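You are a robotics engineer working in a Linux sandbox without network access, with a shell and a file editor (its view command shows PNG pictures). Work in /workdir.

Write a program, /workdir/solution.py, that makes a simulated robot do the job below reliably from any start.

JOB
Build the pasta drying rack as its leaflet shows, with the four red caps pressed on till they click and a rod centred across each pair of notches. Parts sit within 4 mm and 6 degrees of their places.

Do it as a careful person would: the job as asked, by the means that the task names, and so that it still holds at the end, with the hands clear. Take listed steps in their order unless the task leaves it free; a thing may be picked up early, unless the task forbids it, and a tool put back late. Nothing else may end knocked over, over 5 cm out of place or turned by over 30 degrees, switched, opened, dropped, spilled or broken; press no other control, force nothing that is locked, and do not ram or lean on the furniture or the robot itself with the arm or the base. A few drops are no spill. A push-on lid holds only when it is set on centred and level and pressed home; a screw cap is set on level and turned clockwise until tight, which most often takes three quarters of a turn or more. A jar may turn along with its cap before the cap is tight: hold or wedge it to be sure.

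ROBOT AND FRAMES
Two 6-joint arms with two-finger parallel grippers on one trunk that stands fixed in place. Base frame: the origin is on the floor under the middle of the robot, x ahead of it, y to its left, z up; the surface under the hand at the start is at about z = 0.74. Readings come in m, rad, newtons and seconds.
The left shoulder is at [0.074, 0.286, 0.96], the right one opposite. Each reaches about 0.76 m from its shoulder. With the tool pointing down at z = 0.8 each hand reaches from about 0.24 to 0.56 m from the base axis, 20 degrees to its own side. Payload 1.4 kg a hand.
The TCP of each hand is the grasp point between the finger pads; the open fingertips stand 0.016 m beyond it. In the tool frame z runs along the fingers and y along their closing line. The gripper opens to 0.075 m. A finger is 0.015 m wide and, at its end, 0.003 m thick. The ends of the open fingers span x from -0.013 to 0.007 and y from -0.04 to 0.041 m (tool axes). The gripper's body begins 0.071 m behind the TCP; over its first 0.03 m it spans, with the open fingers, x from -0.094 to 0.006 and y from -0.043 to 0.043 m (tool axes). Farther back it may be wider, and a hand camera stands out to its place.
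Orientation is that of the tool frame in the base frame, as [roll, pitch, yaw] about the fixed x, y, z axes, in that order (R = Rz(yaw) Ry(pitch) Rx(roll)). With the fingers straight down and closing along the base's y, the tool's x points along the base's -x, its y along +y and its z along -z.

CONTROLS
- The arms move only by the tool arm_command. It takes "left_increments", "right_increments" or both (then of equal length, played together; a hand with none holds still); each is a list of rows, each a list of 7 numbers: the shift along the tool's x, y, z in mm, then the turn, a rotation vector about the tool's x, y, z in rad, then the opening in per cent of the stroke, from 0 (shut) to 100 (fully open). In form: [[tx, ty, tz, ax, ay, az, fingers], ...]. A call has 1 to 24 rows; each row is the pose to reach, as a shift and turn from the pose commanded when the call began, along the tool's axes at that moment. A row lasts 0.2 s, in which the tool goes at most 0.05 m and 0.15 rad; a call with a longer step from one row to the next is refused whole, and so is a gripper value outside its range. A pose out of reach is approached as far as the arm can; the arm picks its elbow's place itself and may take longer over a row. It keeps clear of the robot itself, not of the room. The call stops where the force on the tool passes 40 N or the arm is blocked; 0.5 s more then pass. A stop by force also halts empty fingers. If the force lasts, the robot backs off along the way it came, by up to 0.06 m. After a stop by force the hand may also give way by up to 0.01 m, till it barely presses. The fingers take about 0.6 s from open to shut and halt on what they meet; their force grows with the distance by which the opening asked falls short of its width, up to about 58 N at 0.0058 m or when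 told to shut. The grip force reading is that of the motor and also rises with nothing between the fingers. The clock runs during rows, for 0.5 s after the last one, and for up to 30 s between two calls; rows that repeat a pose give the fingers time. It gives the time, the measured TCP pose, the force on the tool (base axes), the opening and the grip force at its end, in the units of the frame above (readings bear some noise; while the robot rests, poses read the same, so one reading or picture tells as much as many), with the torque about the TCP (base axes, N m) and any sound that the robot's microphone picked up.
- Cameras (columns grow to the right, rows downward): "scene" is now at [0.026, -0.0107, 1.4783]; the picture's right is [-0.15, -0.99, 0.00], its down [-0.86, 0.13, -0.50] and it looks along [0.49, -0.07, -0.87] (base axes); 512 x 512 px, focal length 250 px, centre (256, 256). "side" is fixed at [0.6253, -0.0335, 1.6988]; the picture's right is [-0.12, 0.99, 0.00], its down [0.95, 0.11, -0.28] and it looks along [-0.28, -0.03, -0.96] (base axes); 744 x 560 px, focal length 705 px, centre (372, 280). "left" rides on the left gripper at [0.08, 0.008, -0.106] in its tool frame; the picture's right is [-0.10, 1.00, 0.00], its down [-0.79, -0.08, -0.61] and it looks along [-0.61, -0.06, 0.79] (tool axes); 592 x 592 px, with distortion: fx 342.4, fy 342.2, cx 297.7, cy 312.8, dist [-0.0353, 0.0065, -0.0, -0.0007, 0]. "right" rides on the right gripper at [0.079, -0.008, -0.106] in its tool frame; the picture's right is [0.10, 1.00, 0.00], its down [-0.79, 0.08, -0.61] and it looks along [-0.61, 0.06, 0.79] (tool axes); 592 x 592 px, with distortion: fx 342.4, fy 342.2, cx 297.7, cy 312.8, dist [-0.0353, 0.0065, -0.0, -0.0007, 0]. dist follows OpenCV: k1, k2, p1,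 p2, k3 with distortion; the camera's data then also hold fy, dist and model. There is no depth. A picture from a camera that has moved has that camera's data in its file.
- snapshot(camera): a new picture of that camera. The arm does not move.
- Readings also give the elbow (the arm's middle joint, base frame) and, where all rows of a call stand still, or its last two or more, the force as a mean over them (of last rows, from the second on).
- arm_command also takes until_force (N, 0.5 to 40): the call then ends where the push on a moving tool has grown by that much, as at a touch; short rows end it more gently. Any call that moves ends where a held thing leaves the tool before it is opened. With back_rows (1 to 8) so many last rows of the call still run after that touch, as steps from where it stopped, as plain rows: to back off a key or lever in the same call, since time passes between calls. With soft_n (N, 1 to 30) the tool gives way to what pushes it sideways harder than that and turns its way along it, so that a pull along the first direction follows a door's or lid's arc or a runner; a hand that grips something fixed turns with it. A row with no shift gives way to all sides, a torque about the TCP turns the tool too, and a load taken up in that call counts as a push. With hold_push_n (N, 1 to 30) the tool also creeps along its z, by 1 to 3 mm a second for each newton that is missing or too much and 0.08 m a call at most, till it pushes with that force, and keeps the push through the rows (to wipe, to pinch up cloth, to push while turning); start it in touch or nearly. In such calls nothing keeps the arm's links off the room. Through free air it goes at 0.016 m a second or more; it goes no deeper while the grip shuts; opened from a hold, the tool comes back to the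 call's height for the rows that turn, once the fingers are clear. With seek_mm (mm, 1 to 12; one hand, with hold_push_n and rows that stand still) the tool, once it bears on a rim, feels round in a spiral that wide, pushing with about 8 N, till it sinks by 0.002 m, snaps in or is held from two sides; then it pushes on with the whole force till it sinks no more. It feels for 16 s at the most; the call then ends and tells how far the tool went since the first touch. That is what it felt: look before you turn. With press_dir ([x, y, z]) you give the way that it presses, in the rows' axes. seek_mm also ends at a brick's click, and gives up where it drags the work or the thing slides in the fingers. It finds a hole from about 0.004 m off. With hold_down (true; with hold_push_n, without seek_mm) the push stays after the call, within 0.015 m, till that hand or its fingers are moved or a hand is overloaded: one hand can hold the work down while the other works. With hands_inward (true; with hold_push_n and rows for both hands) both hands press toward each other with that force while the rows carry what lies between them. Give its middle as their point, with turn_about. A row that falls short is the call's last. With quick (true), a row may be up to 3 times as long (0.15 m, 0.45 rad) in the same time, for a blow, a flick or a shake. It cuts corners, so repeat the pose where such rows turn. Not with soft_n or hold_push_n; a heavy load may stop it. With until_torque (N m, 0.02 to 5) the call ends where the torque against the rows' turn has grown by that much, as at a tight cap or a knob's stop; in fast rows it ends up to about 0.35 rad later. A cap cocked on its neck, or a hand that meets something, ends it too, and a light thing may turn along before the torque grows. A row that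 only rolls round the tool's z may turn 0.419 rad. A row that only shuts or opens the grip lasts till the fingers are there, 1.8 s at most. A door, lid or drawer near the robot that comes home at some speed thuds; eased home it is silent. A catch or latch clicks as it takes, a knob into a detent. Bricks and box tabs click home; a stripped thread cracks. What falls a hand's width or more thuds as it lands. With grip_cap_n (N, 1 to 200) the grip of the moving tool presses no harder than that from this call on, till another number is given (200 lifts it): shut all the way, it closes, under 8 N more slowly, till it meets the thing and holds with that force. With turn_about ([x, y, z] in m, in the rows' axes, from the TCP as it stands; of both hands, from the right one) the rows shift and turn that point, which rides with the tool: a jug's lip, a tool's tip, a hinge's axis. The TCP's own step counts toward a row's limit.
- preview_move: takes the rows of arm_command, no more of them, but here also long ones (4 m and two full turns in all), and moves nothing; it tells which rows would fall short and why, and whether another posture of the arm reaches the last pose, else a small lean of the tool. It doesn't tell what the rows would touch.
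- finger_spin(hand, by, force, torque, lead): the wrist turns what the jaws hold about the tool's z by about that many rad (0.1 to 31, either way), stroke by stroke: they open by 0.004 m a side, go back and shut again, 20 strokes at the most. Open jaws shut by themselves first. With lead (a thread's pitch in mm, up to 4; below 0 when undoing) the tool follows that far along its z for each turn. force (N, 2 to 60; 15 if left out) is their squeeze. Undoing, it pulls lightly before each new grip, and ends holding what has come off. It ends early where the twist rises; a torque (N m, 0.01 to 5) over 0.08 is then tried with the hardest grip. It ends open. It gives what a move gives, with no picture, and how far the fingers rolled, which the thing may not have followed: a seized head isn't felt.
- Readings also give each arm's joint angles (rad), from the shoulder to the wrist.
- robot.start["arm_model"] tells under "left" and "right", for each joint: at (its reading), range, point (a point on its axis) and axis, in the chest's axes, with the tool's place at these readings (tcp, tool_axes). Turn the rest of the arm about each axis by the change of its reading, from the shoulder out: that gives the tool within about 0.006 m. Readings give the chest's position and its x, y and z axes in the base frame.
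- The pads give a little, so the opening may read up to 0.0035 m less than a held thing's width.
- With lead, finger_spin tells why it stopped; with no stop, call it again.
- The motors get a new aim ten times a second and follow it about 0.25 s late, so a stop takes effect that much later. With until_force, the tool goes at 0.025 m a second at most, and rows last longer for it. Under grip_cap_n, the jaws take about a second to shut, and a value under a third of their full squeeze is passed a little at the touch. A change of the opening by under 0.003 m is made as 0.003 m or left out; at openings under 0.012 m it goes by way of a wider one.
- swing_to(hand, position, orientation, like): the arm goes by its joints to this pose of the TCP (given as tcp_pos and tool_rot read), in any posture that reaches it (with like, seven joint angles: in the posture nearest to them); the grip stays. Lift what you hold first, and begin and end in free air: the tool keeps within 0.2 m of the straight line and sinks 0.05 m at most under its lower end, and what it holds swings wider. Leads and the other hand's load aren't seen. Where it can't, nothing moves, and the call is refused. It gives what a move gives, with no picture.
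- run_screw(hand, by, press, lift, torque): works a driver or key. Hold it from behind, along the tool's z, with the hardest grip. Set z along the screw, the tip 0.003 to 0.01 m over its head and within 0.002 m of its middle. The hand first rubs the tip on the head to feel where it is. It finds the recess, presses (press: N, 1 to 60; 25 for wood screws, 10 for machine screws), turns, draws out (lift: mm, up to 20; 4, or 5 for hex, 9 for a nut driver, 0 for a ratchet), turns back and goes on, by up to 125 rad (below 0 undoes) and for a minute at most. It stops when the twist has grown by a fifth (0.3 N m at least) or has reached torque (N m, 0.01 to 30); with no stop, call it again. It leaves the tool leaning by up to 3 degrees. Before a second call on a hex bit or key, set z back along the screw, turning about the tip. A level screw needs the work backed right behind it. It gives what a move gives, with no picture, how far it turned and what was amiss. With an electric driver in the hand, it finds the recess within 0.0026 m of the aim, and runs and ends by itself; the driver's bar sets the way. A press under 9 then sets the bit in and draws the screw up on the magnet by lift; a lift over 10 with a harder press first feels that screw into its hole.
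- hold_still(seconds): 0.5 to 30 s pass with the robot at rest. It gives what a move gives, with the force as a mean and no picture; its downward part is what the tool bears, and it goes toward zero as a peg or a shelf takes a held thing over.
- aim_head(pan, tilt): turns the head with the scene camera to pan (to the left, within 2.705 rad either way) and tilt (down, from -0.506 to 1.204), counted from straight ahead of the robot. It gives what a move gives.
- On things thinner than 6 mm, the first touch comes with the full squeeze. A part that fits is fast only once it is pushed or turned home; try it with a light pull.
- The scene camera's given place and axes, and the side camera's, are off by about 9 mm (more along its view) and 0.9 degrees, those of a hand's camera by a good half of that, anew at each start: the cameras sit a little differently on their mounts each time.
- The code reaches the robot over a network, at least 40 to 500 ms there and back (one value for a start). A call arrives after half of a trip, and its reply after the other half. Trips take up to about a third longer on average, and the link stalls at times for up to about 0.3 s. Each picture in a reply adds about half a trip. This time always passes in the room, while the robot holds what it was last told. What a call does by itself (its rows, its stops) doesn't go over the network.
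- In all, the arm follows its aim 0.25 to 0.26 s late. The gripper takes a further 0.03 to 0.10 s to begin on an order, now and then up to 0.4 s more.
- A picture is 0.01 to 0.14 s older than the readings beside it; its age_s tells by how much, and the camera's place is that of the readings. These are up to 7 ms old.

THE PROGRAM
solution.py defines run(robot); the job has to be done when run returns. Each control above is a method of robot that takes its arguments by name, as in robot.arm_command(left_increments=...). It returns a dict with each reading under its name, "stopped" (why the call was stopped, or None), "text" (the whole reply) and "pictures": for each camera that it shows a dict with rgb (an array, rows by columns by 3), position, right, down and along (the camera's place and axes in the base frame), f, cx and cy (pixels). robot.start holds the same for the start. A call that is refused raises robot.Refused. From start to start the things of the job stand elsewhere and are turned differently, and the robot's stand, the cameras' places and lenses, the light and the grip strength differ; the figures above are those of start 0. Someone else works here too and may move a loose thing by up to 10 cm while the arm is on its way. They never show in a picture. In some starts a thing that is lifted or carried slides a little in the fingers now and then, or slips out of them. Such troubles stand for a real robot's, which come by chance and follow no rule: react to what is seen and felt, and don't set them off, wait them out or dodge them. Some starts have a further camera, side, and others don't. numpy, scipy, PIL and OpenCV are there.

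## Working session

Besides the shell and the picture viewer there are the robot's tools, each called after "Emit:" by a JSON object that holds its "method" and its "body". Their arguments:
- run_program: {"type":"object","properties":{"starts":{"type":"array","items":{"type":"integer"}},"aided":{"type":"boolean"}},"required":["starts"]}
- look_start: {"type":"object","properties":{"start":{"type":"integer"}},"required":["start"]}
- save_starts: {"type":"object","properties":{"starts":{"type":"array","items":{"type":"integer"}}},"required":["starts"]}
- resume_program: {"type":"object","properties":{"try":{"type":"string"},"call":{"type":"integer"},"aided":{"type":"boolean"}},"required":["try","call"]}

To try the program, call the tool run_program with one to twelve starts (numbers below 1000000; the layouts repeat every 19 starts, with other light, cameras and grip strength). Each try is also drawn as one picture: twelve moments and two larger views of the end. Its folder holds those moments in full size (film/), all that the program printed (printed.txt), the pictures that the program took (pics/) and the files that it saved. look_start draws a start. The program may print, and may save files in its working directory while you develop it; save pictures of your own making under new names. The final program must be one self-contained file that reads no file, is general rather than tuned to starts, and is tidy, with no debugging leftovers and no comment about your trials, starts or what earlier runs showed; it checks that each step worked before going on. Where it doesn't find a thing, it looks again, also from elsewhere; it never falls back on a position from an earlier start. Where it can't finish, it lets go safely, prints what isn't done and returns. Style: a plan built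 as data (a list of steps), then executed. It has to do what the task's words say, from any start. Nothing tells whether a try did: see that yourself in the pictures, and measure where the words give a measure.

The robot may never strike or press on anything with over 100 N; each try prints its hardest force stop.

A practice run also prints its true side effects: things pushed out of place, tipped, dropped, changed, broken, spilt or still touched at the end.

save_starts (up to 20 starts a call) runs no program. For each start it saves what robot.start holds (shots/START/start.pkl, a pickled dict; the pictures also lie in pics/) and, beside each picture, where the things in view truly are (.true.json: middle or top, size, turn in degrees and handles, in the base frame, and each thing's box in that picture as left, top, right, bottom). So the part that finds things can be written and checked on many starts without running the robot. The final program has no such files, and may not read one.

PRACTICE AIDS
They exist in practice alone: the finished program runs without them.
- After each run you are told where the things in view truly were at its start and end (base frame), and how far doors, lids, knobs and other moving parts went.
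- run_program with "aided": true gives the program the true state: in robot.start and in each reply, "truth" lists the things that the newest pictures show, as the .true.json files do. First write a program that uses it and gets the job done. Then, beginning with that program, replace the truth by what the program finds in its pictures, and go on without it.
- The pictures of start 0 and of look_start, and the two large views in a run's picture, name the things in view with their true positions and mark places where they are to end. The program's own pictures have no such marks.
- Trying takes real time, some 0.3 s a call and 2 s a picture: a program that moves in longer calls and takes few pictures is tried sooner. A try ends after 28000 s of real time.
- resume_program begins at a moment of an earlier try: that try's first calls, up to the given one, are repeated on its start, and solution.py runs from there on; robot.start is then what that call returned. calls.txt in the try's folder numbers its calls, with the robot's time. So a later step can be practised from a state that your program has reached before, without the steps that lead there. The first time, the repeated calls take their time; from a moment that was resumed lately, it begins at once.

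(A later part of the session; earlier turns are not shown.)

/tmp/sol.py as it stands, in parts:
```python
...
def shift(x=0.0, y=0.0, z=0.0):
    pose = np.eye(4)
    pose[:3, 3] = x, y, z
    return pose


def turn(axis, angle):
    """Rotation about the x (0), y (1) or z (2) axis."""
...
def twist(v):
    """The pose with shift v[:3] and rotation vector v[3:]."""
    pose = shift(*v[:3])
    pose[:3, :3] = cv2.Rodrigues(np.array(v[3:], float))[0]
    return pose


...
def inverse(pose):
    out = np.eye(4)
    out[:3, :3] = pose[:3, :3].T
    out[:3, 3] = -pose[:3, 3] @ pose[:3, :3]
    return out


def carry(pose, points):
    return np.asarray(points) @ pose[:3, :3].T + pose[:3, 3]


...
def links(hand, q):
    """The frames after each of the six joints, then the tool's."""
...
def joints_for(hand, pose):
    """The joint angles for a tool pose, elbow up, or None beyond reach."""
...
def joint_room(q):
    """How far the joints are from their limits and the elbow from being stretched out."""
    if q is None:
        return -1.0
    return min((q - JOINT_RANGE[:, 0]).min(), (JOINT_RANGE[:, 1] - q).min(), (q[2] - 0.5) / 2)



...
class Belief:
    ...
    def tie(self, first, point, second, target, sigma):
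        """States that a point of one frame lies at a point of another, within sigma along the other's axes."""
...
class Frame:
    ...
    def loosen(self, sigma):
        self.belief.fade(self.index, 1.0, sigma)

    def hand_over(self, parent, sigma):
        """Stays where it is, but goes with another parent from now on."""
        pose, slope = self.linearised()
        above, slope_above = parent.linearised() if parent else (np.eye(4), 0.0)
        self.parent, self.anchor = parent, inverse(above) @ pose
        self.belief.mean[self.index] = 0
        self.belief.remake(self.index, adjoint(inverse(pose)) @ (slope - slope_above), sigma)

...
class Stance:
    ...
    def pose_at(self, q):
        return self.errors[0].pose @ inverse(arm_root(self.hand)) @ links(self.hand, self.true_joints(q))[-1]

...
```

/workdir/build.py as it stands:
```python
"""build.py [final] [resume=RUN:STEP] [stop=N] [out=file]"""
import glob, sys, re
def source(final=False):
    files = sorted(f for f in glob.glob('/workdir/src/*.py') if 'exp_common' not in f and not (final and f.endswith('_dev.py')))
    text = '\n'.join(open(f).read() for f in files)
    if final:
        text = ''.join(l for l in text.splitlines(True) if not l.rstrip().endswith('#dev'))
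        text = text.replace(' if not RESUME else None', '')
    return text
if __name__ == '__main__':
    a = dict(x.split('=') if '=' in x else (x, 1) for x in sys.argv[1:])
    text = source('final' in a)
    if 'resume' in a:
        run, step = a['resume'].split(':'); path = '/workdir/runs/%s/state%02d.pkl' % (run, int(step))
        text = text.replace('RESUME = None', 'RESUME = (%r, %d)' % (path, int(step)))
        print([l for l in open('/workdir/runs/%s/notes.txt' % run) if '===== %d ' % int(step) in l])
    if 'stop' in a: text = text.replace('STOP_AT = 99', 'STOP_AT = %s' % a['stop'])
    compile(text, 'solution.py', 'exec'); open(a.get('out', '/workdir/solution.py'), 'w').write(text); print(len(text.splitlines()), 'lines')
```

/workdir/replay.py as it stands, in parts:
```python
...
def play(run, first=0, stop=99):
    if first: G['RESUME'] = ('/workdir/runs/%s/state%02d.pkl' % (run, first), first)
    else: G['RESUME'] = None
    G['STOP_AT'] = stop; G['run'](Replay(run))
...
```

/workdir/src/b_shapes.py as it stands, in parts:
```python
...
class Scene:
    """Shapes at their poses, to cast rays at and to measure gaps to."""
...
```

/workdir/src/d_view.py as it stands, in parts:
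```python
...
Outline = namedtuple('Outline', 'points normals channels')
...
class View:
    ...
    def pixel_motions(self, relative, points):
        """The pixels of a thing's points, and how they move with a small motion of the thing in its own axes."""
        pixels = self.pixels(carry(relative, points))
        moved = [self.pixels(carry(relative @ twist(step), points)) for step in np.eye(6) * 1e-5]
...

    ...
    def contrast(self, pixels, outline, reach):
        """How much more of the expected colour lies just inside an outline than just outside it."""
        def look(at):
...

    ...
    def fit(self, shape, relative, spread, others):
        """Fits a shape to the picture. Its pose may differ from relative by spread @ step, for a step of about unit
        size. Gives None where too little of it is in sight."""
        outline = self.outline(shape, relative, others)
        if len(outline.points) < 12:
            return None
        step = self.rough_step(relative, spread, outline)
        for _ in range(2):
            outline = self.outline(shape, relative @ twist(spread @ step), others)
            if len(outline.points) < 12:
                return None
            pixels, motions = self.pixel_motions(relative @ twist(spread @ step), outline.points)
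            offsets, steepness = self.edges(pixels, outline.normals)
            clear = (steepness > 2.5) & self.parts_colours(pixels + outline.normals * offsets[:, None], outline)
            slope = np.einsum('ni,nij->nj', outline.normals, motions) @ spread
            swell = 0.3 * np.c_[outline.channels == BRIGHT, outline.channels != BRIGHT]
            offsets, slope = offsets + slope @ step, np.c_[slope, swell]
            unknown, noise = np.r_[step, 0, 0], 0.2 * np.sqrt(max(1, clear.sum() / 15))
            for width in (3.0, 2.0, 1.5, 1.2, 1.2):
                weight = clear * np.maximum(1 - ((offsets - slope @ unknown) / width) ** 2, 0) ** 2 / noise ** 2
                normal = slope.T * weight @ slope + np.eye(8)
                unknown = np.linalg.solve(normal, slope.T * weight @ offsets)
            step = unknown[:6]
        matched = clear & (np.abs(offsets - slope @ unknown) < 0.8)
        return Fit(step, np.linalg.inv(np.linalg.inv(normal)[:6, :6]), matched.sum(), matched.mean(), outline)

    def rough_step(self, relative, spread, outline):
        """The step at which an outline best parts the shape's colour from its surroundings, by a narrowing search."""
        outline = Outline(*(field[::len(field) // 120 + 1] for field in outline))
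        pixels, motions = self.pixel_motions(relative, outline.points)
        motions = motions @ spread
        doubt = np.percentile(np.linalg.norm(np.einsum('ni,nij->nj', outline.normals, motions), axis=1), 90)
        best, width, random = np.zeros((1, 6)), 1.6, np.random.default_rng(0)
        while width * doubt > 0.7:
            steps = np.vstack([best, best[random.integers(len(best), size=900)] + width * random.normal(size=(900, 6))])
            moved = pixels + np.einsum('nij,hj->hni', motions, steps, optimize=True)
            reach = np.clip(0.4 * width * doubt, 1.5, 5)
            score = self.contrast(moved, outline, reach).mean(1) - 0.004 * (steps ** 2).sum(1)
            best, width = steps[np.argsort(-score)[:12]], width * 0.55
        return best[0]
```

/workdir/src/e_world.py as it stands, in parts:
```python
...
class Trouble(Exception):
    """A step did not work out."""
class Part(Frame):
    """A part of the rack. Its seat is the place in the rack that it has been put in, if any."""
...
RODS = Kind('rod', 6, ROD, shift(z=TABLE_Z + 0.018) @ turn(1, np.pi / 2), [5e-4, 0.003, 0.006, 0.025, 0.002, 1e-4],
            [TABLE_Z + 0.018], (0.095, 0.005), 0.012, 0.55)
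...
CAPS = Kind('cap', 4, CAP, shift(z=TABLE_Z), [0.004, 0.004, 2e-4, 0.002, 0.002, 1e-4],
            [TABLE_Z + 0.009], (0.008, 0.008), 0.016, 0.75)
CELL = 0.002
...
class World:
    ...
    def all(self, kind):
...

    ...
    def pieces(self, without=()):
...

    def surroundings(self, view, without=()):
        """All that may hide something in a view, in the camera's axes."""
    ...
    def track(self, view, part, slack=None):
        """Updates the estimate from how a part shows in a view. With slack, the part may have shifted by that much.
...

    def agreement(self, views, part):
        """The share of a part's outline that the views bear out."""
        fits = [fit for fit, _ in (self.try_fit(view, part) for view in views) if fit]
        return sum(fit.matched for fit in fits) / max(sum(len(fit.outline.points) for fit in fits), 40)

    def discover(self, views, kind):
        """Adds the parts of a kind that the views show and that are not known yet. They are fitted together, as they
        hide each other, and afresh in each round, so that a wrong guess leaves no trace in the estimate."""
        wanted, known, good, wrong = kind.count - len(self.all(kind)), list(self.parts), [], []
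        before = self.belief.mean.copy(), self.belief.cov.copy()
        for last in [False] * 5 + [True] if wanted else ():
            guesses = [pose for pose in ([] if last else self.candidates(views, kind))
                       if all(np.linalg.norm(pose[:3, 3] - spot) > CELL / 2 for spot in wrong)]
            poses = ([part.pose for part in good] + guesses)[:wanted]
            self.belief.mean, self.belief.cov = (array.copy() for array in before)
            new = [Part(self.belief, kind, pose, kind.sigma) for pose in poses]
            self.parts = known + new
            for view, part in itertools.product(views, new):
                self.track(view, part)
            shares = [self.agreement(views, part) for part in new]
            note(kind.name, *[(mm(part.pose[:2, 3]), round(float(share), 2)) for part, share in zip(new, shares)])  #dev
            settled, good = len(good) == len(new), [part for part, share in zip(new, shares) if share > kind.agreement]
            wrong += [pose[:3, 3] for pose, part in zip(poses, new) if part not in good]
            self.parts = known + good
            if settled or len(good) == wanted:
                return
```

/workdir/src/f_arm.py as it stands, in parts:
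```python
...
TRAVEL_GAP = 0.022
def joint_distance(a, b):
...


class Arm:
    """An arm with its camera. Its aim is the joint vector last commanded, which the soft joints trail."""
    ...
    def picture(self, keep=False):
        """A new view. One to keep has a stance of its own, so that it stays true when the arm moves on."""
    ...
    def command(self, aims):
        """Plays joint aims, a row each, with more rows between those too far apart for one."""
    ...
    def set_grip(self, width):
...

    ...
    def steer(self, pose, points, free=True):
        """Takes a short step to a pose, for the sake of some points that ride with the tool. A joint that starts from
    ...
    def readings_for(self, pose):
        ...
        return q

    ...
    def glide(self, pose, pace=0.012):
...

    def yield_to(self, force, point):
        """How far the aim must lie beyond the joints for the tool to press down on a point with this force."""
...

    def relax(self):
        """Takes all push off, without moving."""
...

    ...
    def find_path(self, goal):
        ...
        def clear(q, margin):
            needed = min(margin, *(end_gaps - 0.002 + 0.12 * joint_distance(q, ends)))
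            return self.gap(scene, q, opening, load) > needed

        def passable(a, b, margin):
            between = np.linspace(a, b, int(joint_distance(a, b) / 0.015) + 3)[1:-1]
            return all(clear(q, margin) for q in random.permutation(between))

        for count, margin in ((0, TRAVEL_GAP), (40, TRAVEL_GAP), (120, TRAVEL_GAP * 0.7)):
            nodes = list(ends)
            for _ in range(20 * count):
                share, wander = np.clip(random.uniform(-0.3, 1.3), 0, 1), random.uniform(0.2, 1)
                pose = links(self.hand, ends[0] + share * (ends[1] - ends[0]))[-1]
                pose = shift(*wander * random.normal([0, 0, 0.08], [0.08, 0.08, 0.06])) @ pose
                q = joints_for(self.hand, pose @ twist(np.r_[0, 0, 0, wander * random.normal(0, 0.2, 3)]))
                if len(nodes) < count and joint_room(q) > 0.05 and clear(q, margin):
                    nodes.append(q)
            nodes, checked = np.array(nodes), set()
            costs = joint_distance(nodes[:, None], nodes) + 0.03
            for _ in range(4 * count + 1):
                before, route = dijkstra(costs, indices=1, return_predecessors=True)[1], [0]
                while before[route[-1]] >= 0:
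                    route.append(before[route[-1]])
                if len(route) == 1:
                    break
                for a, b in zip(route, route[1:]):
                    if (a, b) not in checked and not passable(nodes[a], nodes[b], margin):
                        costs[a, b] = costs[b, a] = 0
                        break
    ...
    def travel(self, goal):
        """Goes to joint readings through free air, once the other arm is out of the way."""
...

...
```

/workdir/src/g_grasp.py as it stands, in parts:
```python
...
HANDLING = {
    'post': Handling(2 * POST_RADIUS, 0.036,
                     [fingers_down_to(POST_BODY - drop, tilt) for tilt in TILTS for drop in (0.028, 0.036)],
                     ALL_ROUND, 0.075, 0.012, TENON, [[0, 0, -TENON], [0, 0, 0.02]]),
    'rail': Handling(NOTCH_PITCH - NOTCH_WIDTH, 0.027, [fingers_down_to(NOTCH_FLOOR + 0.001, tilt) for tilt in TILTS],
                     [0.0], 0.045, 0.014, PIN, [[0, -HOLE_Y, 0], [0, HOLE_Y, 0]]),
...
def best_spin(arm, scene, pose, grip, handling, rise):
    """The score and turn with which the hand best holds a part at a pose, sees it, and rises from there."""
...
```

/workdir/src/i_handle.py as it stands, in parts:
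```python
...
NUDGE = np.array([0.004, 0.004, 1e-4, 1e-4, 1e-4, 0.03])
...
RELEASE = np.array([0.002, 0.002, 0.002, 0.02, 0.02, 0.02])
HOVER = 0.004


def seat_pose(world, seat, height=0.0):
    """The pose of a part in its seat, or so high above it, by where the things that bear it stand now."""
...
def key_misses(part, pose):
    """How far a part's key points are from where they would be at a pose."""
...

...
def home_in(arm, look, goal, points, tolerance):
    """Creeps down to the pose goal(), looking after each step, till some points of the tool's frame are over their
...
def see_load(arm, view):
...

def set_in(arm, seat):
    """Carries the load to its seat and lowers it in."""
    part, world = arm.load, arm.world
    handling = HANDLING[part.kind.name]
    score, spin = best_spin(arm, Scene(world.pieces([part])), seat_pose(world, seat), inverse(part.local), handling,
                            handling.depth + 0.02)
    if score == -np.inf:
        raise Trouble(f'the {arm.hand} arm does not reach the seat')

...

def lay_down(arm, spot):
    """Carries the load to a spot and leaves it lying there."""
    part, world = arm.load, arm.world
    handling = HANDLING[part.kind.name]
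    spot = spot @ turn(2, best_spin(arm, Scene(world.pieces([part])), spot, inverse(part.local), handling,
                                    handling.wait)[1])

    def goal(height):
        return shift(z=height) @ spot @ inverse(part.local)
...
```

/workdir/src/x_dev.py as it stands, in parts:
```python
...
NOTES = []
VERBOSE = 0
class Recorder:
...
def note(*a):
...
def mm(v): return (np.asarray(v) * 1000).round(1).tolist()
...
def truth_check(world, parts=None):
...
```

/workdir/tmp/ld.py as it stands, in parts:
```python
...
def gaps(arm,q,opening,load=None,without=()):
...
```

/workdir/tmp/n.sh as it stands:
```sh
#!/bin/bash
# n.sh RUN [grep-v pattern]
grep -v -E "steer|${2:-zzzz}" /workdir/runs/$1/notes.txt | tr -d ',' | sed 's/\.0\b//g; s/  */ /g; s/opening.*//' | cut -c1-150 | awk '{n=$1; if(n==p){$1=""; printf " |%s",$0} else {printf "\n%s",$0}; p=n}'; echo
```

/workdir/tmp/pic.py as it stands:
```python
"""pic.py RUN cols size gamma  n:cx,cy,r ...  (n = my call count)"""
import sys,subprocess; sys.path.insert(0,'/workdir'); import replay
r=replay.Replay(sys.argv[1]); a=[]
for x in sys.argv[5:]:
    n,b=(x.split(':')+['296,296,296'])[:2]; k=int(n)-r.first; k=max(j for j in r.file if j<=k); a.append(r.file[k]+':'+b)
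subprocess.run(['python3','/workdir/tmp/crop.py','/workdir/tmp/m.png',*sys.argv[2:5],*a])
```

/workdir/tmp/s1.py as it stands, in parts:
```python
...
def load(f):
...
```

```bash
cd /workdir; tmp/n.sh 015_start0 'miss|rack|load|at grasp|entered' | cut -c1-260 | head -70
```

```text
[2] ===== 0 find the parts clock 1.9 cpu 0.4401
[36] sightings ['r' 'r' 'r' 'r' 'r' 'l' 'l' 'l' 'l' 'l' 'l'] | rail ([352.8 -85.2] 0.92) ([259.2 -40.5] 0.88) | cap ([380.8 287.4] 0.34) ([283.1 -226.1] 1) ([234 -234.7] 0.98) ([249.8 -302.3] 1) | cap ([283.3 -225.4] 1) ([234.2 -234.1] 0.99) ([250 -301.7] 1) (
[70] post ([374.5 -328.1] 0.17) ([424 -317.8] 0.73) | post ([423.4 -317.5] 0.75) ([474.6 -308.3] 0.76) | truth rail[-0.5 0.3 0.2] rail[-0.4 1 0.3] cap[-1.3 0.6 0.5] cap[-1.4 1.1 0.7] cap[-1.6 0.4 0.4] cap[70.9 94.2 -97.7] rod[1.5 0.7 -0.3] rod[3 0.7 | ===== 1 
[82] shut 16.6 [-0.9 1.2 -1.7]
[108] down [[1.4 1.5 -1.6] [1.3 1.7 -1.6]]
[109] pressed 3 [[0.3 1.1 -2.4] [0.4 1.5 -2.4]] False
[110] seated [[1.1 1.1 -1.3] [1 1.3 -1.3]]
[114] left [None True] [[0.8 1 0.6] [0.8 1 0.6]] | truth post[1.2 -0.8 0] | ===== 4 fit the far right post clock 210.3 cpu 62.75 | choice right -0.34 [423.6 -317.7 768.1] tilt 16 spin 0.17
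[126] shut 16.7 [-0.5 -0.2 -1.5]
[142] down [[-0 -0.1 1.6] [-0.1 -0.1 1.6]]
[143] pressed 3 [[-1.2 -0.7 -1] [-1.2 -0.7 -1]] False
[144] seated [[-0.2 -0.1 -0.4] [-0.2 -0.1 -0.4]]
[148] left [True True] [[0 -0 -0.4] [0.3 0 -0.4]] | truth post[0.4 0.1 -0] | ===== 5 fit the near left post clock 252.3 cpu 67.43 | choice right -0.41 [474.9 -308.2 768.1] tilt 20 spin 0.00
[162] shut 16.6 [0.6 0.3 -2.2]
[182] down [[0.7 -1.6 0.7] [0.5 -1.5 0.7]]
[183] pressed 3 [[0.7 -1.6 -1.6] [0.6 -1.5 -1.6]] False
[184] seated [[0.3 0 -0] [0 0 -0]]
[188] left [True True] [[-0.1 0 0] [-0.1 0 0]] | truth post[1 0.1 -0] | ===== 6 fit the near right post clock 296.3 cpu 71.82 | choice right -0.39 [526.5 -298.7 767.6] tilt 20 spin 0.00
[206] shut 16.6 [-0.9 -0.3 1.8]
[221] down [[-0.6 -0.1 -0.1] [-0.6 0.2 -0.1]]
[222] pressed 3 [[-0.7 -0.3 -0.5] [-0.8 0.1 -0.5]] False
[223] seated [[-0.5 0.2 0.2] [-0.6 0.4 0.2]]
[227] left [True True] [[-0.4 0.4 0.4] [-0.4 0.4 0.4]] | truth post[-0.1 0.4 0] | ===== 7 fit the far rail clock 339.4 cpu 75.31 | choice right -1.41 [351.9 -82.9 740.1] tilt 32 spin 0.00
[238] shut 18.8 [0.2 0.8 0.5]
[240] TROUBLE fit the far rail the right arm finds no clear way | ===== 19 end clock 354.7 cpu 78.02
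```

```bash
cd /workdir; python3 - <<'E'
def sub(f,a,b,n=1):
    s=open(f).read(); assert s.count(a)>=1,(f,a); open(f,'w').write(s.replace(a,b) if n==0 else s.replace(a,b,n))
sub('src/f_arm.py',"""        for count, margin in ((0, TRAVEL_GAP), (40, TRAVEL_GAP), (120, TRAVEL_GAP * 0.7)):
            nodes = list(ends)
            for _ in range(20 * count):
                share, wander = np.clip(random.uniform(-0.3, 1.3), 0, 1), random.uniform(0.2, 1)
                pose = links(self.hand, ends[0] + share * (ends[1] - ends[0]))[-1]
                pose = shift(*wander * random.normal([0, 0, 0.08], [0.08, 0.08, 0.06])) @ pose
                q = joints_for(self.hand, pose @ twist(np.r_[0, 0, 0, wander * random.normal(0, 0.2, 3)]))
                if len(nodes) < count and joint_room(q) > 0.05 and clear(q, margin):
                    nodes.append(q)
            nodes, checked = np.array(nodes), set()
            costs = joint_distance(nodes[:, None], nodes) + 0.03
            for _ in range(4 * count + 1):
""","""        def stations():
            for end, rise in itertools.product(ends, np.arange(0.04, 0.25, 0.04)):
                yield self.stance.readings_for(shift(z=rise) @ self.stance.pose_at(end))
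            for _ in range(2000):
                share, wander = np.clip(random.uniform(-0.3, 1.3), 0, 1), random.uniform(0.1, 1)
                pose = links(self.hand, ends[0] + share * (ends[1] - ends[0]))[-1]
                pose = shift(*wander * random.normal(0, 0.08, 2), random.uniform(-0.02, 0.2)) @ pose
                yield joints_for(self.hand, pose @ twist(np.r_[0, 0, 0, wander * random.normal(0, 0.2, 3)]))

        for count, margin in ((0, TRAVEL_GAP), (50, TRAVEL_GAP), (100, TRAVEL_GAP * 0.7), (150, TRAVEL_GAP * 0.45)):
            free = (q for q in stations() if joint_room(q) > 0.04 and clear(q, margin))
            nodes, checked = np.array([*ends, *itertools.islice(free, count)]), set()
            costs = joint_distance(nodes[:, None], nodes) ** 1.3 + 0.03
            for _ in range(6 * count + 1):
""")
E
cat > tmp/t.py <<'E'
exec(open('/workdir/tmp/ld.py').read())
fp=Arm.find_path
def f(self,goal):
    t=time.process_time()
    try:
        r=fp(self,goal); print('path',[mm(self.stance.pose_at(q)[:3,3]) for q in [self.q]+r],time.process_time()-t); return r
    except Trouble:
        for q in (self.q,goal): print(gaps(self,q,0.027,self.load and (self.load.shape,self.load.local))[:5])
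        raise
Arm.find_path=f
replay.play('015_start0',7,8)
E
python3 tmp/t.py | tail -5; python3 replay.py 015_start0 0 1 | grep post | cut -c1-200
```

```text
[227] ===== 7 fit the far rail clock 0 cpu 0.5939
[227]  choice right -1.41 [351.9, -82.9, 740.1] tilt 32 spin 0.00
path [[395.4, -174.6, 982.8], [366.0, -168.2, 1011.1], [376.1, -110.1, 955.8], [345.0, -82.8, 814.3]] 0.09975086
DIVERGED at 229 swing_to
[36] post ([372.5, -327.0], 0.75) ([526.0, -299.2], 0.78) ([474.6, -308.4], 0.73) ([423.3, -317.6], 0.67)
[36] truth rail[-0.5, 0.3, 0.2] rail[-0.4, 1.0, 0.3] cap[-1.2, 0.6, 0.5] cap[-1.4, 1.1, 0.7] cap[-1.5, 0.5, 0.5] cap[70.9, 94.3, -97.6] rod[1.5, 0.7, -0.3] rod[3.0, 0.7, -0.3] rod[1.2, 0.9, 0.7] rod[1
```

```bash
cd /workdir; grep -E '^\[36\]' runs/015_start0/notes.txt | cut -c1-220; python3 replay.py 015_start0 0 1 | cut -c1-200
```

```text
[36] sightings ['r', 'r', 'r', 'r', 'r', 'l', 'l', 'l', 'l', 'l', 'l']
[36] rail ([352.8, -85.2], 0.92) ([259.2, -40.5], 0.88)
[36] cap ([380.8, 287.4], 0.34) ([283.1, -226.1], 1.0) ([234.0, -234.7], 0.98) ([249.8, -302.3], 1.0)
[36] cap ([283.3, -225.4], 1.0) ([234.2, -234.1], 0.99) ([250.0, -301.7], 1.0) ([380.8, 288.2], 0.34)
[36] cap ([282.4, -226.2], 1.0) ([233.3, -234.8], 0.98) ([249.2, -302.5], 0.99) ([597.6, -204.2], 0.92)
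[36] rod ([407.7, 100.4], 0.81) ([420.8, 235.5], 0.81) ([410.3, 127.7], 0.75) ([412.8, 154.7], 0.8) ([415.4, 181.5], 0.78) ([418.2, 208.5], 0.82)
[36] post ([372.4, -327.1], 0.74) ([525.6, -299.2], 0.78) ([474.2, -308.3], 0.75) ([429.0, -318.2], 0.43)
[36] post ([372.5, -327.1], 0.74) ([525.6, -299.2], 0.78) ([474.2, -308.3], 0.74) ([429.0, -318.2], 0.42)
[36] post ([372.7, -327.5], 0.67) ([525.9, -299.4], 0.79) ([482.4, -309.1], 0.35) ([481.1, -312.2], 0.25)
[36] post ([374.3, -327.7], 0.73) ([526.6, -299.5], 0.79) ([485.5, -309.4], 0.37) ([372.7, -327.4], 0.6)
[36] post ([372.6, -327.0], 0.49) ([526.6, -299.2], 0.68) ([372.6, -327.0], 0.73) ([388.0, -336.0], 0.08)
[36] post ([526.3, -299.0], 0.67) ([373.2, -327.1], 0.66)
[36] TROUBLE find the parts not every post is seen
[2] ===== 0 find the parts clock 1.9 cpu 0.5945
[36] sightings ['r', 'r', 'r', 'r', 'r', 'l', 'l', 'l', 'l', 'l', 'l']
[36] rail ([352.8, -85.2], 0.92) ([259.2, -40.5], 0.88)
[36] cap ([380.8, 287.4], 0.34) ([283.1, -226.1], 1.0) ([234.0, -234.7], 0.98) ([249.8, -302.3], 1.0)
[36] cap ([283.3, -225.4], 1.0) ([234.2, -234.1], 0.99) ([250.0, -301.7], 1.0) ([380.8, 288.2], 0.34)
[36] cap ([282.4, -226.2], 1.0) ([233.3, -234.8], 0.98) ([249.2, -302.5], 0.99) ([597.6, -204.2], 0.92)
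[36] rod ([407.7, 100.4], 0.8) ([420.8, 235.5], 0.81) ([410.3, 127.7], 0.75) ([412.8, 154.7], 0.8) ([415.4, 181.5], 0.78) ([418.2, 208.5], 0.82)
[36] post ([372.5, -327.0], 0.75) ([526.0, -299.2], 0.78) ([474.6, -308.4], 0.73) ([423.3, -317.6], 0.67)
[36] truth rail[-0.5, 0.3, 0.2] rail[-0.4, 1.0, 0.3] cap[-1.2, 0.6, 0.5] cap[-1.4, 1.1, 0.7] cap[-1.5, 0.5, 0.5] cap[70.9, 94.3, -97.6] rod[1.5, 0.7, -0.3] rod[3.0, 0.7, -0.3] rod[1.2, 0.9, 0.7] rod[1
[36] ===== 1 bring the caps within reach clock 53.8 cpu 23.99
```

```bash
cd /workdir; python3 - <<'E'
def sub(f,a,b,n=1):
    s=open(f).read(); assert s.count(a)>=1,(f,a); open(f,'w').write(s.replace(a,b) if n==0 else s.replace(a,b,n))
s=open('src/d_view.py').read()
i=s.index("    def rough_step(")
s=s[:i].rstrip('\n')+'''


def rough_step(sights, spread):
    """The step at which a shape's outline best parts its colour from the surroundings, by a narrowing search. Each
    sight is a view with the shape's pose and outline in it."""
    probes, doubts = [], []
    for view, relative, outline in sights:
        outline = Outline(*(field[::len(field) * len(sights) // 160 + 1] for field in outline))
        pixels, motions = view.pixel_motions(relative, outline.points)
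        probes.append((view, outline, pixels, motions @ spread))
        doubts += list(np.linalg.norm(np.einsum('ni,nij->nj', outline.normals, motions @ spread), axis=1))
    best, width, doubt, random = np.zeros((1, 6)), 1.6, np.percentile(doubts, 90), np.random.default_rng(0)
    while width * doubt > 0.7:
        steps = np.vstack([best, best[random.integers(len(best), size=900)] + width * random.normal(size=(900, 6))])
        score = sum(view.contrast(pixels + np.einsum('nij,hj->hni', motions, steps, optimize=True), outline,
                                  np.clip(0.4 * width * doubt, 1.5, 5)).sum(1)
                    for view, outline, pixels, motions in probes)
        best, width = steps[np.argsort(0.004 * (steps ** 2).sum(1) - score / len(doubts))[:12]], width * 0.55
    return best[0]
'''
s=s.replace("step = self.rough_step(relative, spread, outline)","step = rough_step([(self, relative, outline)], spread)")
open('src/d_view.py','w').write(s)
sub('src/e_world.py',"""    def agreement(self""",'''    def align(self, views, part):
        """Shifts a newly found part to where all the views together best show it."""
        sights, spread = [], np.diag(part.kind.sigma)
        for view in views:
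            relative = inverse(view.pose) @ part.pose
            outline = view.outline(part.shape, relative, self.surroundings(view, [part]))
            sights += [(view, relative, outline)] if len(outline.points) else []
        if sights:
            part.anchor = part.pose @ twist(spread @ rough_step(sights, spread))

    def agreement(self''')
sub('src/e_world.py',"""            new = [Part(self.belief, kind, pose, kind.sigma) for pose in poses]
            self.parts = known + new
""","""            new = [Part(self.belief, kind, pose, np.multiply(kind.sigma, 0.5)) for pose in poses]
            self.parts = known + new
            note(' raw', *[mm(part.pose[:2, 3]) for part in new]) if VERBOSE else 0  #dev
            for part in new[len(good):] * 2:
                self.align(views, part)
            note(' aligned', *[mm(part.pose[:2, 3]) for part in new]) if VERBOSE else 0  #dev
""")
E
sed -i 's/^VERBOSE = 0/VERBOSE = int(os.environ.get("V", 0))/' src/x_dev.py
V=1 python3 replay.py 015_start0 0 1 | cut -c1-200;  V=1 python3 replay.py 014_start0 0 1 | cut -c1-200 | tail -5
```

```text
[2] ===== 0 find the parts clock 1.9 cpu 0.5202
[36] sightings ['r', 'r', 'r', 'r', 'r', 'l', 'l', 'l', 'l', 'l', 'l']
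[36]  raw [354.0, -86.0] [258.0, -38.0]
[36]  aligned [353.1, -86.4] [258.8, -41.2]
[36] rail ([352.7, -86.7], 0.92) ([259.2, -41.6], 0.88)
[36]  raw [384.0, 292.0] [282.0, -228.0] [234.0, -238.0] [248.0, -302.0]
[36]  aligned [385.8, 292.9] [281.8, -229.1] [232.2, -237.7] [247.8, -305.5]
[36] cap ([383.0, 284.7], 0.34) ([282.0, -227.4], 1.0) ([232.8, -235.7], 0.99) ([248.1, -303.3], 0.99)
[36]  raw [282.0, -227.4] [232.8, -235.7] [248.1, -303.3] [386.0, 294.0]
[36]  aligned [282.0, -227.4] [232.8, -235.7] [248.1, -303.3] [385.8, 293.1]
[36] cap ([282.2, -226.2], 1.0) ([233.0, -234.5], 0.99) ([248.4, -302.1], 0.99) ([382.7, 285.6], 0.34)
[36]  raw [282.2, -226.2] [233.0, -234.5] [248.4, -302.1] [594.0, -206.0]
[36]  aligned [282.2, -226.2] [233.0, -234.5] [248.4, -302.1] [597.4, -208.8]
[36] cap ([281.8, -227.4], 1.0) ([232.6, -235.7], 0.99) ([248.0, -303.4], 0.99) ([597.0, -207.6], 0.92)
[36]  raw [410.0, 98.0] [426.0, 232.0] [414.0, 124.0] [416.0, 152.0] [420.0, 178.0] [422.0, 206.0]
[36]  aligned [409.8, 97.8] [424.0, 231.9] [412.9, 124.4] [415.2, 151.2] [418.1, 178.0] [421.2, 205.2]
[36] rod ([409.9, 97.5], 0.8) ([424.1, 232.4], 0.83) ([412.6, 124.7], 0.74) ([415.4, 151.6], 0.8) ([418.2, 178.6], 0.78) ([421.3, 205.5], 0.82)
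[36]  raw [370.0, -330.0] [526.0, -304.0] [474.0, -312.0] [422.0, -320.0]
[36]  aligned [371.9, -329.8] [525.2, -302.9] [474.7, -312.0] [423.5, -320.8]
[36] post ([371.6, -329.6], 0.75) ([525.6, -302.9], 0.78) ([474.2, -311.7], 0.74) ([422.8, -320.7], 0.67)
[36] truth rail[-0.5, 0.3, 0.1] rail[-0.4, 0.9, 0.2] cap[-1.2, 0.6, 0.5] cap[-1.4, 1.1, 0.7] cap[-1.6, 0.5, 0.5] cap[70.7, 94.3, -97.6] rod[1.4, 0.6, -0.2] rod[2.9, 0.6, -0.2] rod[1.0, 0.9, 0.7] rod[1
[36] ===== 1 bring the caps within reach clock 53.8 cpu 28.14
[36]  raw [370.0, -330.0] [526.0, -304.0] [472.0, -312.0] [420.0, -320.0]
[36]  aligned [371.2, -330.7] [525.2, -303.8] [473.3, -312.2] [422.4, -321.3]
[36] post ([371.2, -330.2], 0.74) ([524.8, -303.8], 0.79) ([473.4, -312.5], 0.74) ([422.0, -321.3], 0.67)
[36] truth rail[-0.5, 0.3, 0.1] rail[-0.4, 1.0, 0.2] cap[-1.2, 0.6, 0.5] cap[-1.4, 1.1, 0.5] cap[-1.5, 0.5, 0.4] cap[70.8, 94.3, -97.6] rod[1.4, 0.6, -0.2] rod[2.8, 0.6, -0.3] rod[1.0, 0.8, 0.8] rod[1
[36] ===== 1 bring the caps within reach clock 54.2 cpu 28.51
```

```bash
cd /workdir; python3 - <<'E'
def sub(f,a,b,n=1):
    s=open(f).read(); assert s.count(a)>=1,(f,a); open(f,'w').write(s.replace(a,b) if n==0 else s.replace(a,b,n))
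sub('src/e_world.py',"if all(np.linalg.norm(pose[:3, 3] - spot) > CELL / 2 for spot in wrong)]","if sum(np.linalg.norm(pose[:3, 3] - spot) < 0.008 for spot in wrong) < 2]")
sub('src/e_world.py',"[False] * 5 + [True]","[False] * 8 + [True]")
E
python3 build.py resume=015_start0:7 stop=11
```

```text
['[227] ===== 7 fit the far rail clock 339.4 cpu 75.31\n']
1739 lines
```

Emit:
{"method": "resume_program", "body": {"try": "015_start0", "call": 227, "aided": true}}

```text
start 0: the program ran to its end; ended at 552 s after 200 calls; force stops 0; side effects: dr knob1 is still touched; picture: runs/016_start0/film.png
truly, at the start (base frame, m): rack base middle [0.454, -0.064, 0.754], turned -90.0 degrees; rack post middle [0.373, -0.328, 0.848], turned -80.0 degrees; rack post middle [0.424, -0.318, 0.848], turned -80.0 degrees; rack post middle [0.475, -0.309, 0.848], turned -80.0 degrees; rack post middle [0.526, -0.299, 0.848], turned -80.0 degrees; notched rail middle [0.352, -0.084, 0.751], turned -91.0 degrees; notched rail middle [0.258, -0.04, 0.751], turned -77.0 degrees; drying rod middle [0.418, 0.234, 0.758], turned -95.0 degrees; drying rod middle [0.416, 0.207, 0.758], turned -95.0 degrees; drying rod middle [0.413, 0.18, 0.758], turned -95.0 degrees; drying rod middle [0.411, 0.153, 0.758], turned -95.0 degrees; drying rod middle [0.409, 0.126, 0.758], turned -95.0 degrees; drying rod middle [0.406, 0.099, 0.758], turned -95.0 degrees; post cap middle [0.233, -0.236, 0.75], turned 161.0 degrees; post cap middle [0.282, -0.227, 0.75], turned 61.0 degrees; post cap middle [0.249, -0.303, 0.75], turned 89.0 degrees
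truly, at the end (base frame, m): rack base middle [0.454, -0.064, 0.754], turned -90.0 degrees; rack post middle [0.505, 0.046, 0.849], turned -33.0 degrees; rack post middle [0.506, -0.174, 0.849], turned -79.0 degrees; rack post middle [0.401, 0.046, 0.849], turned -39.0 degrees; rack post middle [0.402, -0.174, 0.849], turned -58.0 degrees; notched rail middle [0.506, -0.064, 0.929], turned -89.0 degrees; notched rail middle [0.402, -0.063, 0.929], turned -90.0 degrees; drying rod middle [0.418, 0.234, 0.758], turned -95.0 degrees; drying rod middle [0.416, 0.207, 0.758], turned -95.0 degrees; drying rod middle [0.413, 0.18, 0.758], turned -95.0 degrees; drying rod middle [0.411, 0.153, 0.758], turned -95.0 degrees; drying rod middle [0.409, 0.126, 0.758], turned -95.0 degrees; drying rod middle [0.406, 0.099, 0.758], turned -95.0 degrees; post cap middle [0.233, -0.236, 0.75], turned 161.0 degrees; post cap middle [0.502, 0.05, 0.981], turned 104.0 degrees; post cap middle [0.249, -0.303, 0.75], turned 89.0 degrees
fit the far left cap: the cap does not go in
Not done: fit the far left cap; fit the far right cap; fit the near left cap; fit the near right cap; fit the rod 1; fit the rod 2; fit the rod 3; fit the rod 4; fit the rod 5; fit the rod 6
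```

```bash
cd /workdir; tmp/n.sh 016_start0 'zzz' | cut -c1-200 | awk '/===== 8/{p=1} p' | grep -v -E '^\[(3[0-2][0-9])\].*miss' | head -90
```

```text
[272] left [True True] [[0.8 0 -0.1] [-0.5 0 -0]] | truth rail[-0.1 -1 0.3] | ===== 8 fit the near rail clock 386.9 cpu 3.674 | layover right -0.82 [257.8 -38.6 740.1] tilt 0 spin 0.00 [324.5 -83.4 73
[278] miss [[0.8 1.9 7.9]]
[280] miss [[0.2 1.2 1.8]]
[282] at grasp [0.1 -0.1 -0.2]
[283] at grasp [0.2 1 0.3]
[284] shut 19 [-0.1 0.3 0.3]
[286] load True [0.5 0.6 0.1 0.6 -8.1 0.1] 
[289] load True [0 -0 0 -0.2 -1.7 -0.2] 
[291] load True [0 0 0 0 -0.2 0]  | miss [[0.6 0.6 10.2] [0.5 0.6 11]]
[293] load True [0 0 0 0 0.1 0]  | miss [[-2.5 -1.7 2.6] [-2.4 -1.8 0.9]]
[295] load True [-0 0 0 0 0.2 0]  | miss [[0.3 0.2 1.1] [0.5 0.2 1.1]]
[296] laid [[0.5 0.2 -0.5] [0.9 0.2 0.2]]
[299] truth rail[-1 -0.8 0] | choice right -1.06 [324.3 -84.2 740] tilt 20 spin 0.00
[309] at grasp [-0.1 -0.2 0.1]
[310] at grasp [-0.2 -0.1 0.6]
[311] shut 18.9 [-0.2 0 0.1]
[313] load True [0.1 0 0.3 0.5 -5.4 -0.1] 
[317] rack oooooo | load True [0 0.1 -0 0.6 0.5 0.3]
[328] entered [[-0.6 0.6 -9.8] [-0.4 0.6 -11.1]]
[329] rack oooooo | load True [-0 0 0 0 0.2 -0] | entered [[-0.9 0.2 -10.2] [-0.5 0.2 -11.7]]
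[330] down [[2.1 1.1 0.1] [1.9 1.1 0]]
[331] pressed 3 [[0.8 0.4 -0.1] [-0.2 0.4 -0.3]] False
[332] rack oooooo | load True [-0 0 -0 0.1 0.5 0] | seated [[0.6 0.4 -0.1] [-0.3 0.4 0.3]]
[336] left [True True] [[0.8 0.4 -0] [0.1 0.4 0.3]] | truth rail[-0.1 -0.6 0.2] | ===== 9 fit the far left cap clock 454.8 cpu 10 | choice left -0.84 [281.7 -225.9 739.8] tilt 32 spin 5.06
[346] miss [[0.8 -0.8 10.4]]
[348] miss [[-0.1 1.8 4.7]]
[350] miss [[-1.2 3.9 -3]]
[352] miss [[-0.2 0.7 5.6]]
[354] miss [[0.2 -0.1 4.3]]
[356] miss [[0.1 0.6 -2.3]]
[358] at grasp [-1.2 0.6 -0.9]
[359] at grasp [0.7 1 -0.8]
[360] shut 20.7 [0.8 1.1 -0.5]
[362] load True [-0.2 0.8 -0.2 13.6 5.5 -10.2] 
[366] rack oooo.o. | load True [-0 0 -0.1 2.2 -0.5 6.5]
[368] rack oooo.o. | load True [-0 -0.1 0 -2.4 -1 11.3] | miss [[-0.8 -0.8 6.8] [-0.7 -1 6.8]]
[370] rack oooo.o. | load True [-0 -0 -0 -0.1 -0.7 5.7] | miss [[-0.2 -0.5 1.8] [-0.3 -0.5 1.8]]
[371] entered [[3.5 0.8 -2.1] [3.3 0.9 -2.1]]
[372] rack ooo..X. | load True [0 -0 -0 1.9 -2.3 5.9] | entered [[3.3 -1.3 -1.7] [3 -1.3 -1.7]]
[374] rack oooo.o. | load True [-0 0 0 2.8 -0.2 3.5] | miss [[0.9 0.4 9.7] [0.9 0.4 9.7]]
[376] rack oooo.o. | load True [0 -0 -0.1 -0.8 0.1 2.3] | miss [[0.7 0.7 5.8] [0.7 0.7 5.8]]
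[378] rack oooo.oo | load True [0 -0 -0 -0.4 -0.6 0.6] | miss [[-0.2 1.1 -3.7] [-0.1 1.1 -3.7]]
[380] rack oooo.o. | load True [0 0 -0.1 0.9 -1.7 1.2] | miss [[1.1 0.4 8.5] [1.1 0.4 8.5]]
[382] rack oooo.o. | load True [-0 -0 0 -1.4 0.1 -1.2] | miss [[0.5 -0.4 7.7] [0.4 -0.4 7.7]]
[384] rack oooo.oo | load True [-0 -0 -0 1.2 0.8 3.4] | miss [[-0.7 0.1 1.3] [-0.6 0.1 1.3]]
[385] entered [[4 -2.5 -1.9] [3.8 -2.4 -1.9]]
[386] rack ooo..X. | load True [-0 -0 0 -1.7 -0.5 -2.2] | entered [[4.6 -3 -2.1] [4.3 -2.9 -2.1]]
[388] rack oooo.o. | load True [0 0 -0 -0.4 -0.1 -1.6] | miss [[-0.3 -1.5 11] [-0.2 -1.4 11]]
[390] rack oooo.o. | load True [-0 -0 0.1 1.1 1.6 3.5] | miss [[-0.4 -0.4 4.8] [-0.3 -0.4 4.8]]
[392] rack oooo.oo | load True [0 0 -0.1 0.1 -0.8 0.1] | miss [[-0.8 -0 -1.5] [-0.7 -0 -1.5]]
[393] entered [[4.9 -1.7 -1.8] [4.6 -1.5 -1.8]]
[394] rack ooo..X. | load True [0 -0 -0 -1.1 -0.9 -1.6] | entered [[4.8 -2.9 -1.8] [4.5 -2.8 -1.8]]
[396] rack oooo.o. | load True [-0 -0 0 1.3 0.3 2.7] | miss [[0.5 0.9 11.2] [0.5 0.9 11.2]]
[398] rack oooo.o. | load True [0 -0 -0 -1.5 0.1 -1.4] | miss [[1.1 0.1 4.6] [1.1 0.1 4.6]]
[400] rack oooo.oo | load True [-0 -0 0 1 1.1 2.4] | miss [[0.5 0.5 -0.7] [0.5 0.5 -0.7]]
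[401] entered [[4.4 -1.7 -1.6] [4.2 -1.4 -1.6]]
[402] rack ooo..X. | load True [0 -0 0 0.1 -0.8 0.6] | entered [[4.8 -2.5 -2.2] [4.5 -2.3 -2.3]]
[404] rack oooo.o. | load True [0 -0 -0 -1 -0.1 -1.5] | miss [[1.2 0.3 11.5] [1.2 0.4 11.5]]
[406] rack oooo.o. | load True [-0 -0 -0 0.4 0.1 1.3] | miss [[1 1.4 5.7] [1 1.4 5.7]]
[408] rack oooo.oo | load True [0 -0 -0 -0.7 -0.1 -1.2] | miss [[-0.3 1 -2.1] [-0.2 0.9 -2.1]]
[410] rack oooo.o. | load True [-0 0 0 0.6 -0.2 1] | miss [[0.8 0 10.3] [0.7 0 10.3]]
[412] rack oooo.o. | load True [0 -0 -0 -1 -0.2 -1.2] | miss [[1.3 -1.1 9.8] [1.1 -1 9.8]]
[414] rack oooo.o. | load True [-0 -0 0 0.4 0.9 1.1] | miss [[0.6 -0.7 3.6] [0.5 -0.8 3.6]]
[416] rack oooo.oo | load True [-0 -0 0 -0.1 0.2 0.2] | miss [[0.2 -0.6 -0.2] [0.2 -0.6 -0.2]]
[417] entered [[5.7 -3.5 -1.8] [5.4 -3.4 -1.8]]
[418] rack ooo..X. | load True [-0 0 0 0.5 -0.3 0.7] | entered [[5.9 -4.1 -2.2] [5.6 -4 -2.2]]
[420] rack oooo.o. | load True [0 0 -0 -0.3 -0.2 -0.5] | miss [[0.4 -1.7 10.1] [0.4 -1.7 10.1]]
[422] rack oooo.o. | load True [-0 0 0 0.9 0.5 1.4] | miss [[0.7 -1.1 4.5] [0.7 -1.1 4.5]]
[424] rack oooo.oo | load True [-0 -0 0 0.5 -0 1] | miss [[-0.2 -0.4 0.3] [-0.2 -0.4 0.3]]
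[425] entered [[5.4 -1.3 -1.9] [5.1 -1.1 -2]]
[426] rack ooo..X. | load True [0 -0 -0 -0.5 -0.6 -1.1] | entered [[5.1 -2.6 -2] [4.8 -2.5 -2.1]]
[427] TROUBLE fit the far left cap the cap does not go in | ===== 19 end clock 551.9 cpu 21.89
```

```bash
cd /workdir; python3 tmp/pic.py 016_start0 3 530 0.7 368:300,300,100 370:300,300,100 372:300,300,100 392:300,300,100 394:300,300,100 394
```

```text
(no output)
```

View /workdir/tmp/m.png

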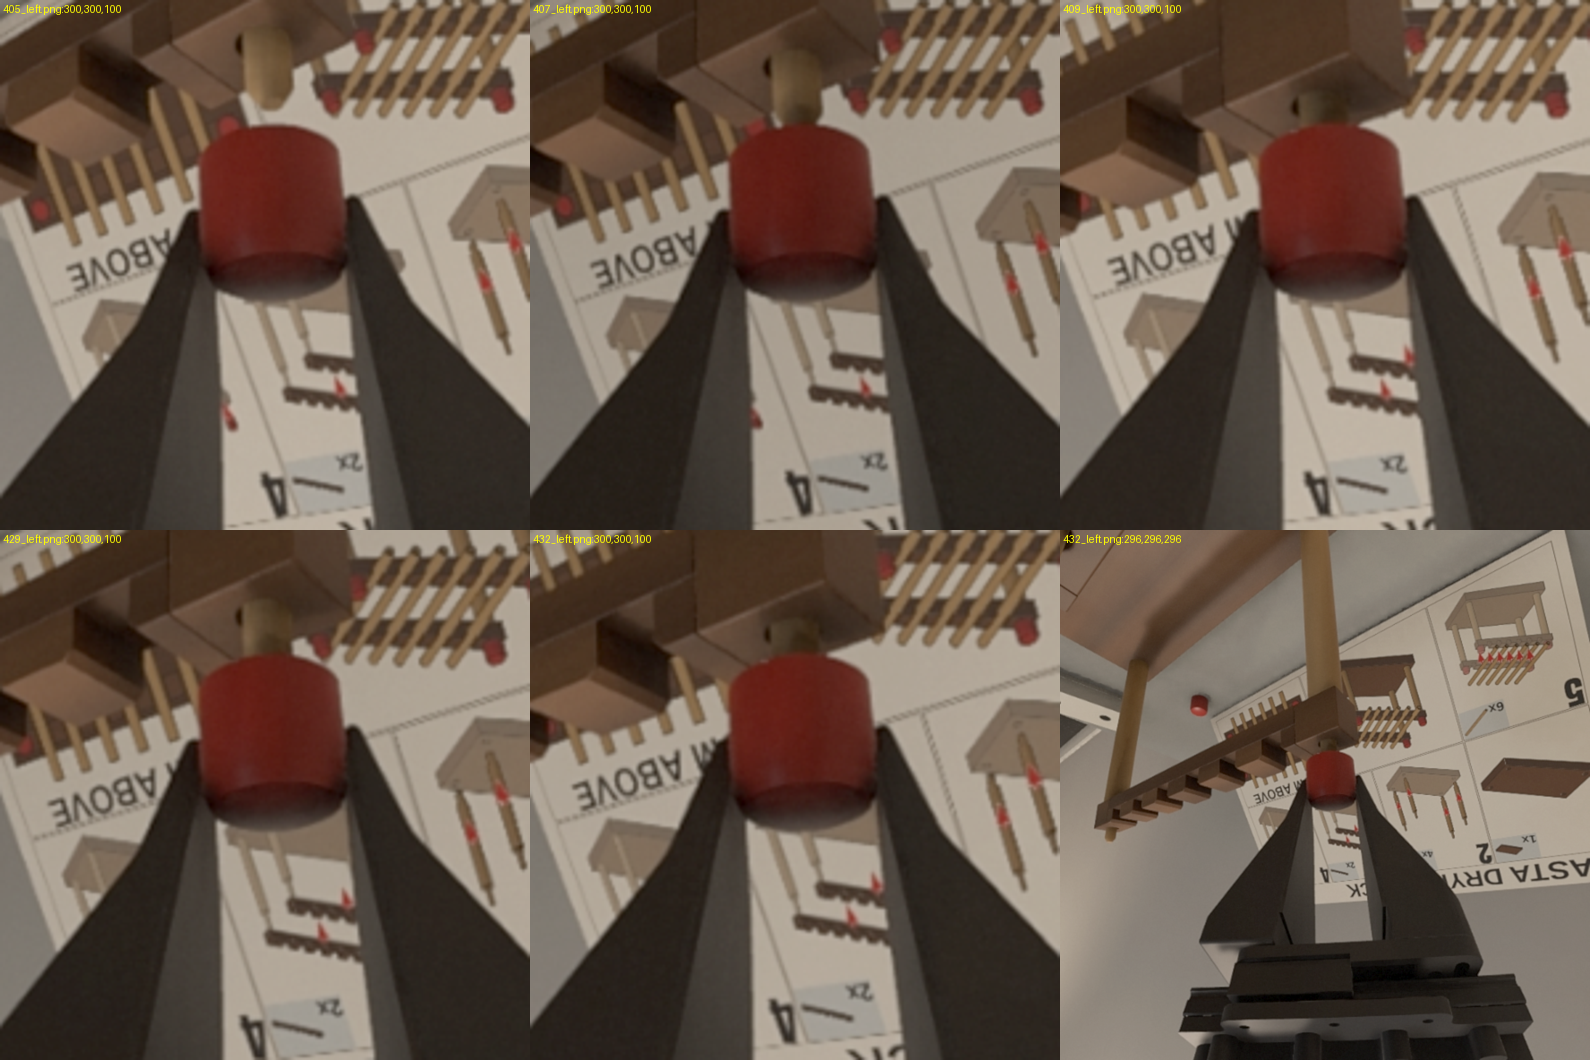

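```bash
cd /workdir; python3 - <<'E'
s=open('src/i_handle.py').read()
i=s.index("def set_in"); j=s.index("def lay_down")
s=s[:i]+'''def tie_down(world, part):
    """Takes in that a seated part's key points meet the things that bear it."""
    for name, point in part.seat.marks:
        mark = carry(world.seated[name].pose, point)
        key = min(HANDLING[part.kind.name].keys, key=lambda key: np.linalg.norm(carry(part.pose, key) - mark))
        world.belief.tie(part, key, world.seated[name], point, np.array([0.003 if part.kind is RODS else 3e-4, 3e-4, 3e-4]))


def allow_play(world):
    """The rack is loosely jointed, and settles a little differently each time that it is touched."""
    seated = [part for part in world.parts if part.seat]
    for part in seated:
        part.loosen(PLAY[part.kind.name])
    for part in seated:
        tie_down(world, part)


def press(arm, goal, height, forces):
    """Presses the load straight down with growing force, till it clicks."""
    lead, arm.heard = arm.aim - arm.q, ''
    for force in forces:
        aim = arm.readings_for(goal(max(height() - 0.002, -0.001))) + lead + arm.yield_to(force, arm.load.pose[:3, 3])
        arm.command(np.linspace(arm.aim, aim, 4)[1:])
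        note('  pressed', force, mm(arm.pose[:3, 3] - goal(0)[:3, 3]), Recorder.current.last[arm.hand + '_force'], [l for l in Recorder.current.last['text'].splitlines() if not l.startswith(('left', 'right', 'clock', 'chest', 'head'))])  #dev
        if 'click' in arm.heard:
            break
    arm.command(np.linspace(arm.aim, arm.q + lead, int(force / 4) + 2)[1:])
    return 'click' in arm.heard


def set_in(arm, seat):
    """Carries the load to its seat and lowers it in."""
    part, world = arm.load, arm.world
    handling = HANDLING[part.kind.name]
    score, spin = best_spin(arm, Scene(world.pieces([part])), seat_pose(world, seat), inverse(part.local), handling,
                            handling.depth + 0.02)
    if score == -np.inf:
        raise Trouble(f'the {arm.hand} arm does not reach the seat')

    def goal(height):
        return seat_pose(world, seat, height) @ turn(2, spin) @ inverse(part.local)

    def misses():
        return key_misses(part, seat_pose(world, seat) @ turn(2, spin))

    def height():
        return misses()[:, 2].max()

    def points():
        return carry(part.local, handling.keys)

    def look():
        view = arm.picture()
        seen = [world.track(view, world.base, NUDGE)]
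        seen += [world.track(view, other) for other in world.seated.values() if other is not world.base]
        note('  rack', ''.join({None: '.', True: 'o', False: 'X'}[s] for s in seen))  #dev
        see_load(arm, view)

    def goes_in():
        if part.kind is CAPS:
            arm.steer(goal(handling.depth - 0.003), points(), False)
            return press(arm, goal, height, range(6, 37, 5))
        arm.steer(goal(handling.depth - 0.011), points(), False)
        look()
        note('  entered', mm(misses()))  #dev
        if height() > handling.depth - 0.004:
            return False
        arm.steer(goal(-0.001), points(), False)
        press(arm, goal, height, [3])
        return True

    arm.travel(arm.readings_for(goal(handling.depth + 0.03)))
    allow_play(world)
    look()
    for peck in range(6):
        arm.glide(goal(handling.depth + HOVER + 0.012), 0.008)
        home_in(arm, look, lambda: goal(handling.depth + HOVER), points(), 0.0008)
        if goes_in():
            break
        allow_play(world)
    else:
        raise Trouble(f'the {part.kind.name} does not go in')
    allow_play(world)
    look()
    note('  seated', mm(misses()))  #dev
    arm.relax()
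    arm.load = None
    part.hand_over(world.base, RELEASE)
    arm.set_grip(handling.opening)
    arm.glide(shift(z=handling.wait) @ arm.pose)
    allow_play(world)
    view = arm.picture()
    seen = [world.track(view, world.base, NUDGE)] + [world.track(view, other) for other in [*world.seated.values(), part][1:]]
    note('  left', seen[-1], mm(misses()))  #dev
    part.seat, world.seated[seat.name] = seat, part
    tie_down(world, part)
    truth_check(world, [part])  #dev


'''+s[j:]
s=s.replace("HOVER = 0.004\n","""PLAY = {'post': [0, 0, 0, 0.008, 0.008, 0], 'rail': [0.001, 0.001, 0, 0.008, 0, 0.008],
        'cap': [0.001, 0.001, 0, 0.008, 0.008, 0], 'rod': [0, 0.001, 0.001, 0.008, 0, 0]}
HOVER = 0.004
""")
open('src/i_handle.py','w').write(s)
E
python3 build.py resume=016_start0:9 stop=13; sed -n '334,338p' runs/016_start0/calls.txt; wc -l runs/016_start0/calls.txt
```

```text
['[336] ===== 9 fit the far left cap clock 454.8 cpu 10\n']
1775 lines
334 451.8 s arm_command
335 454.8 s arm_command
336 454.9 s snapshot
337 463.0 s arm_command
338 465.2 s arm_command
427 runs/016_start0/calls.txt
```

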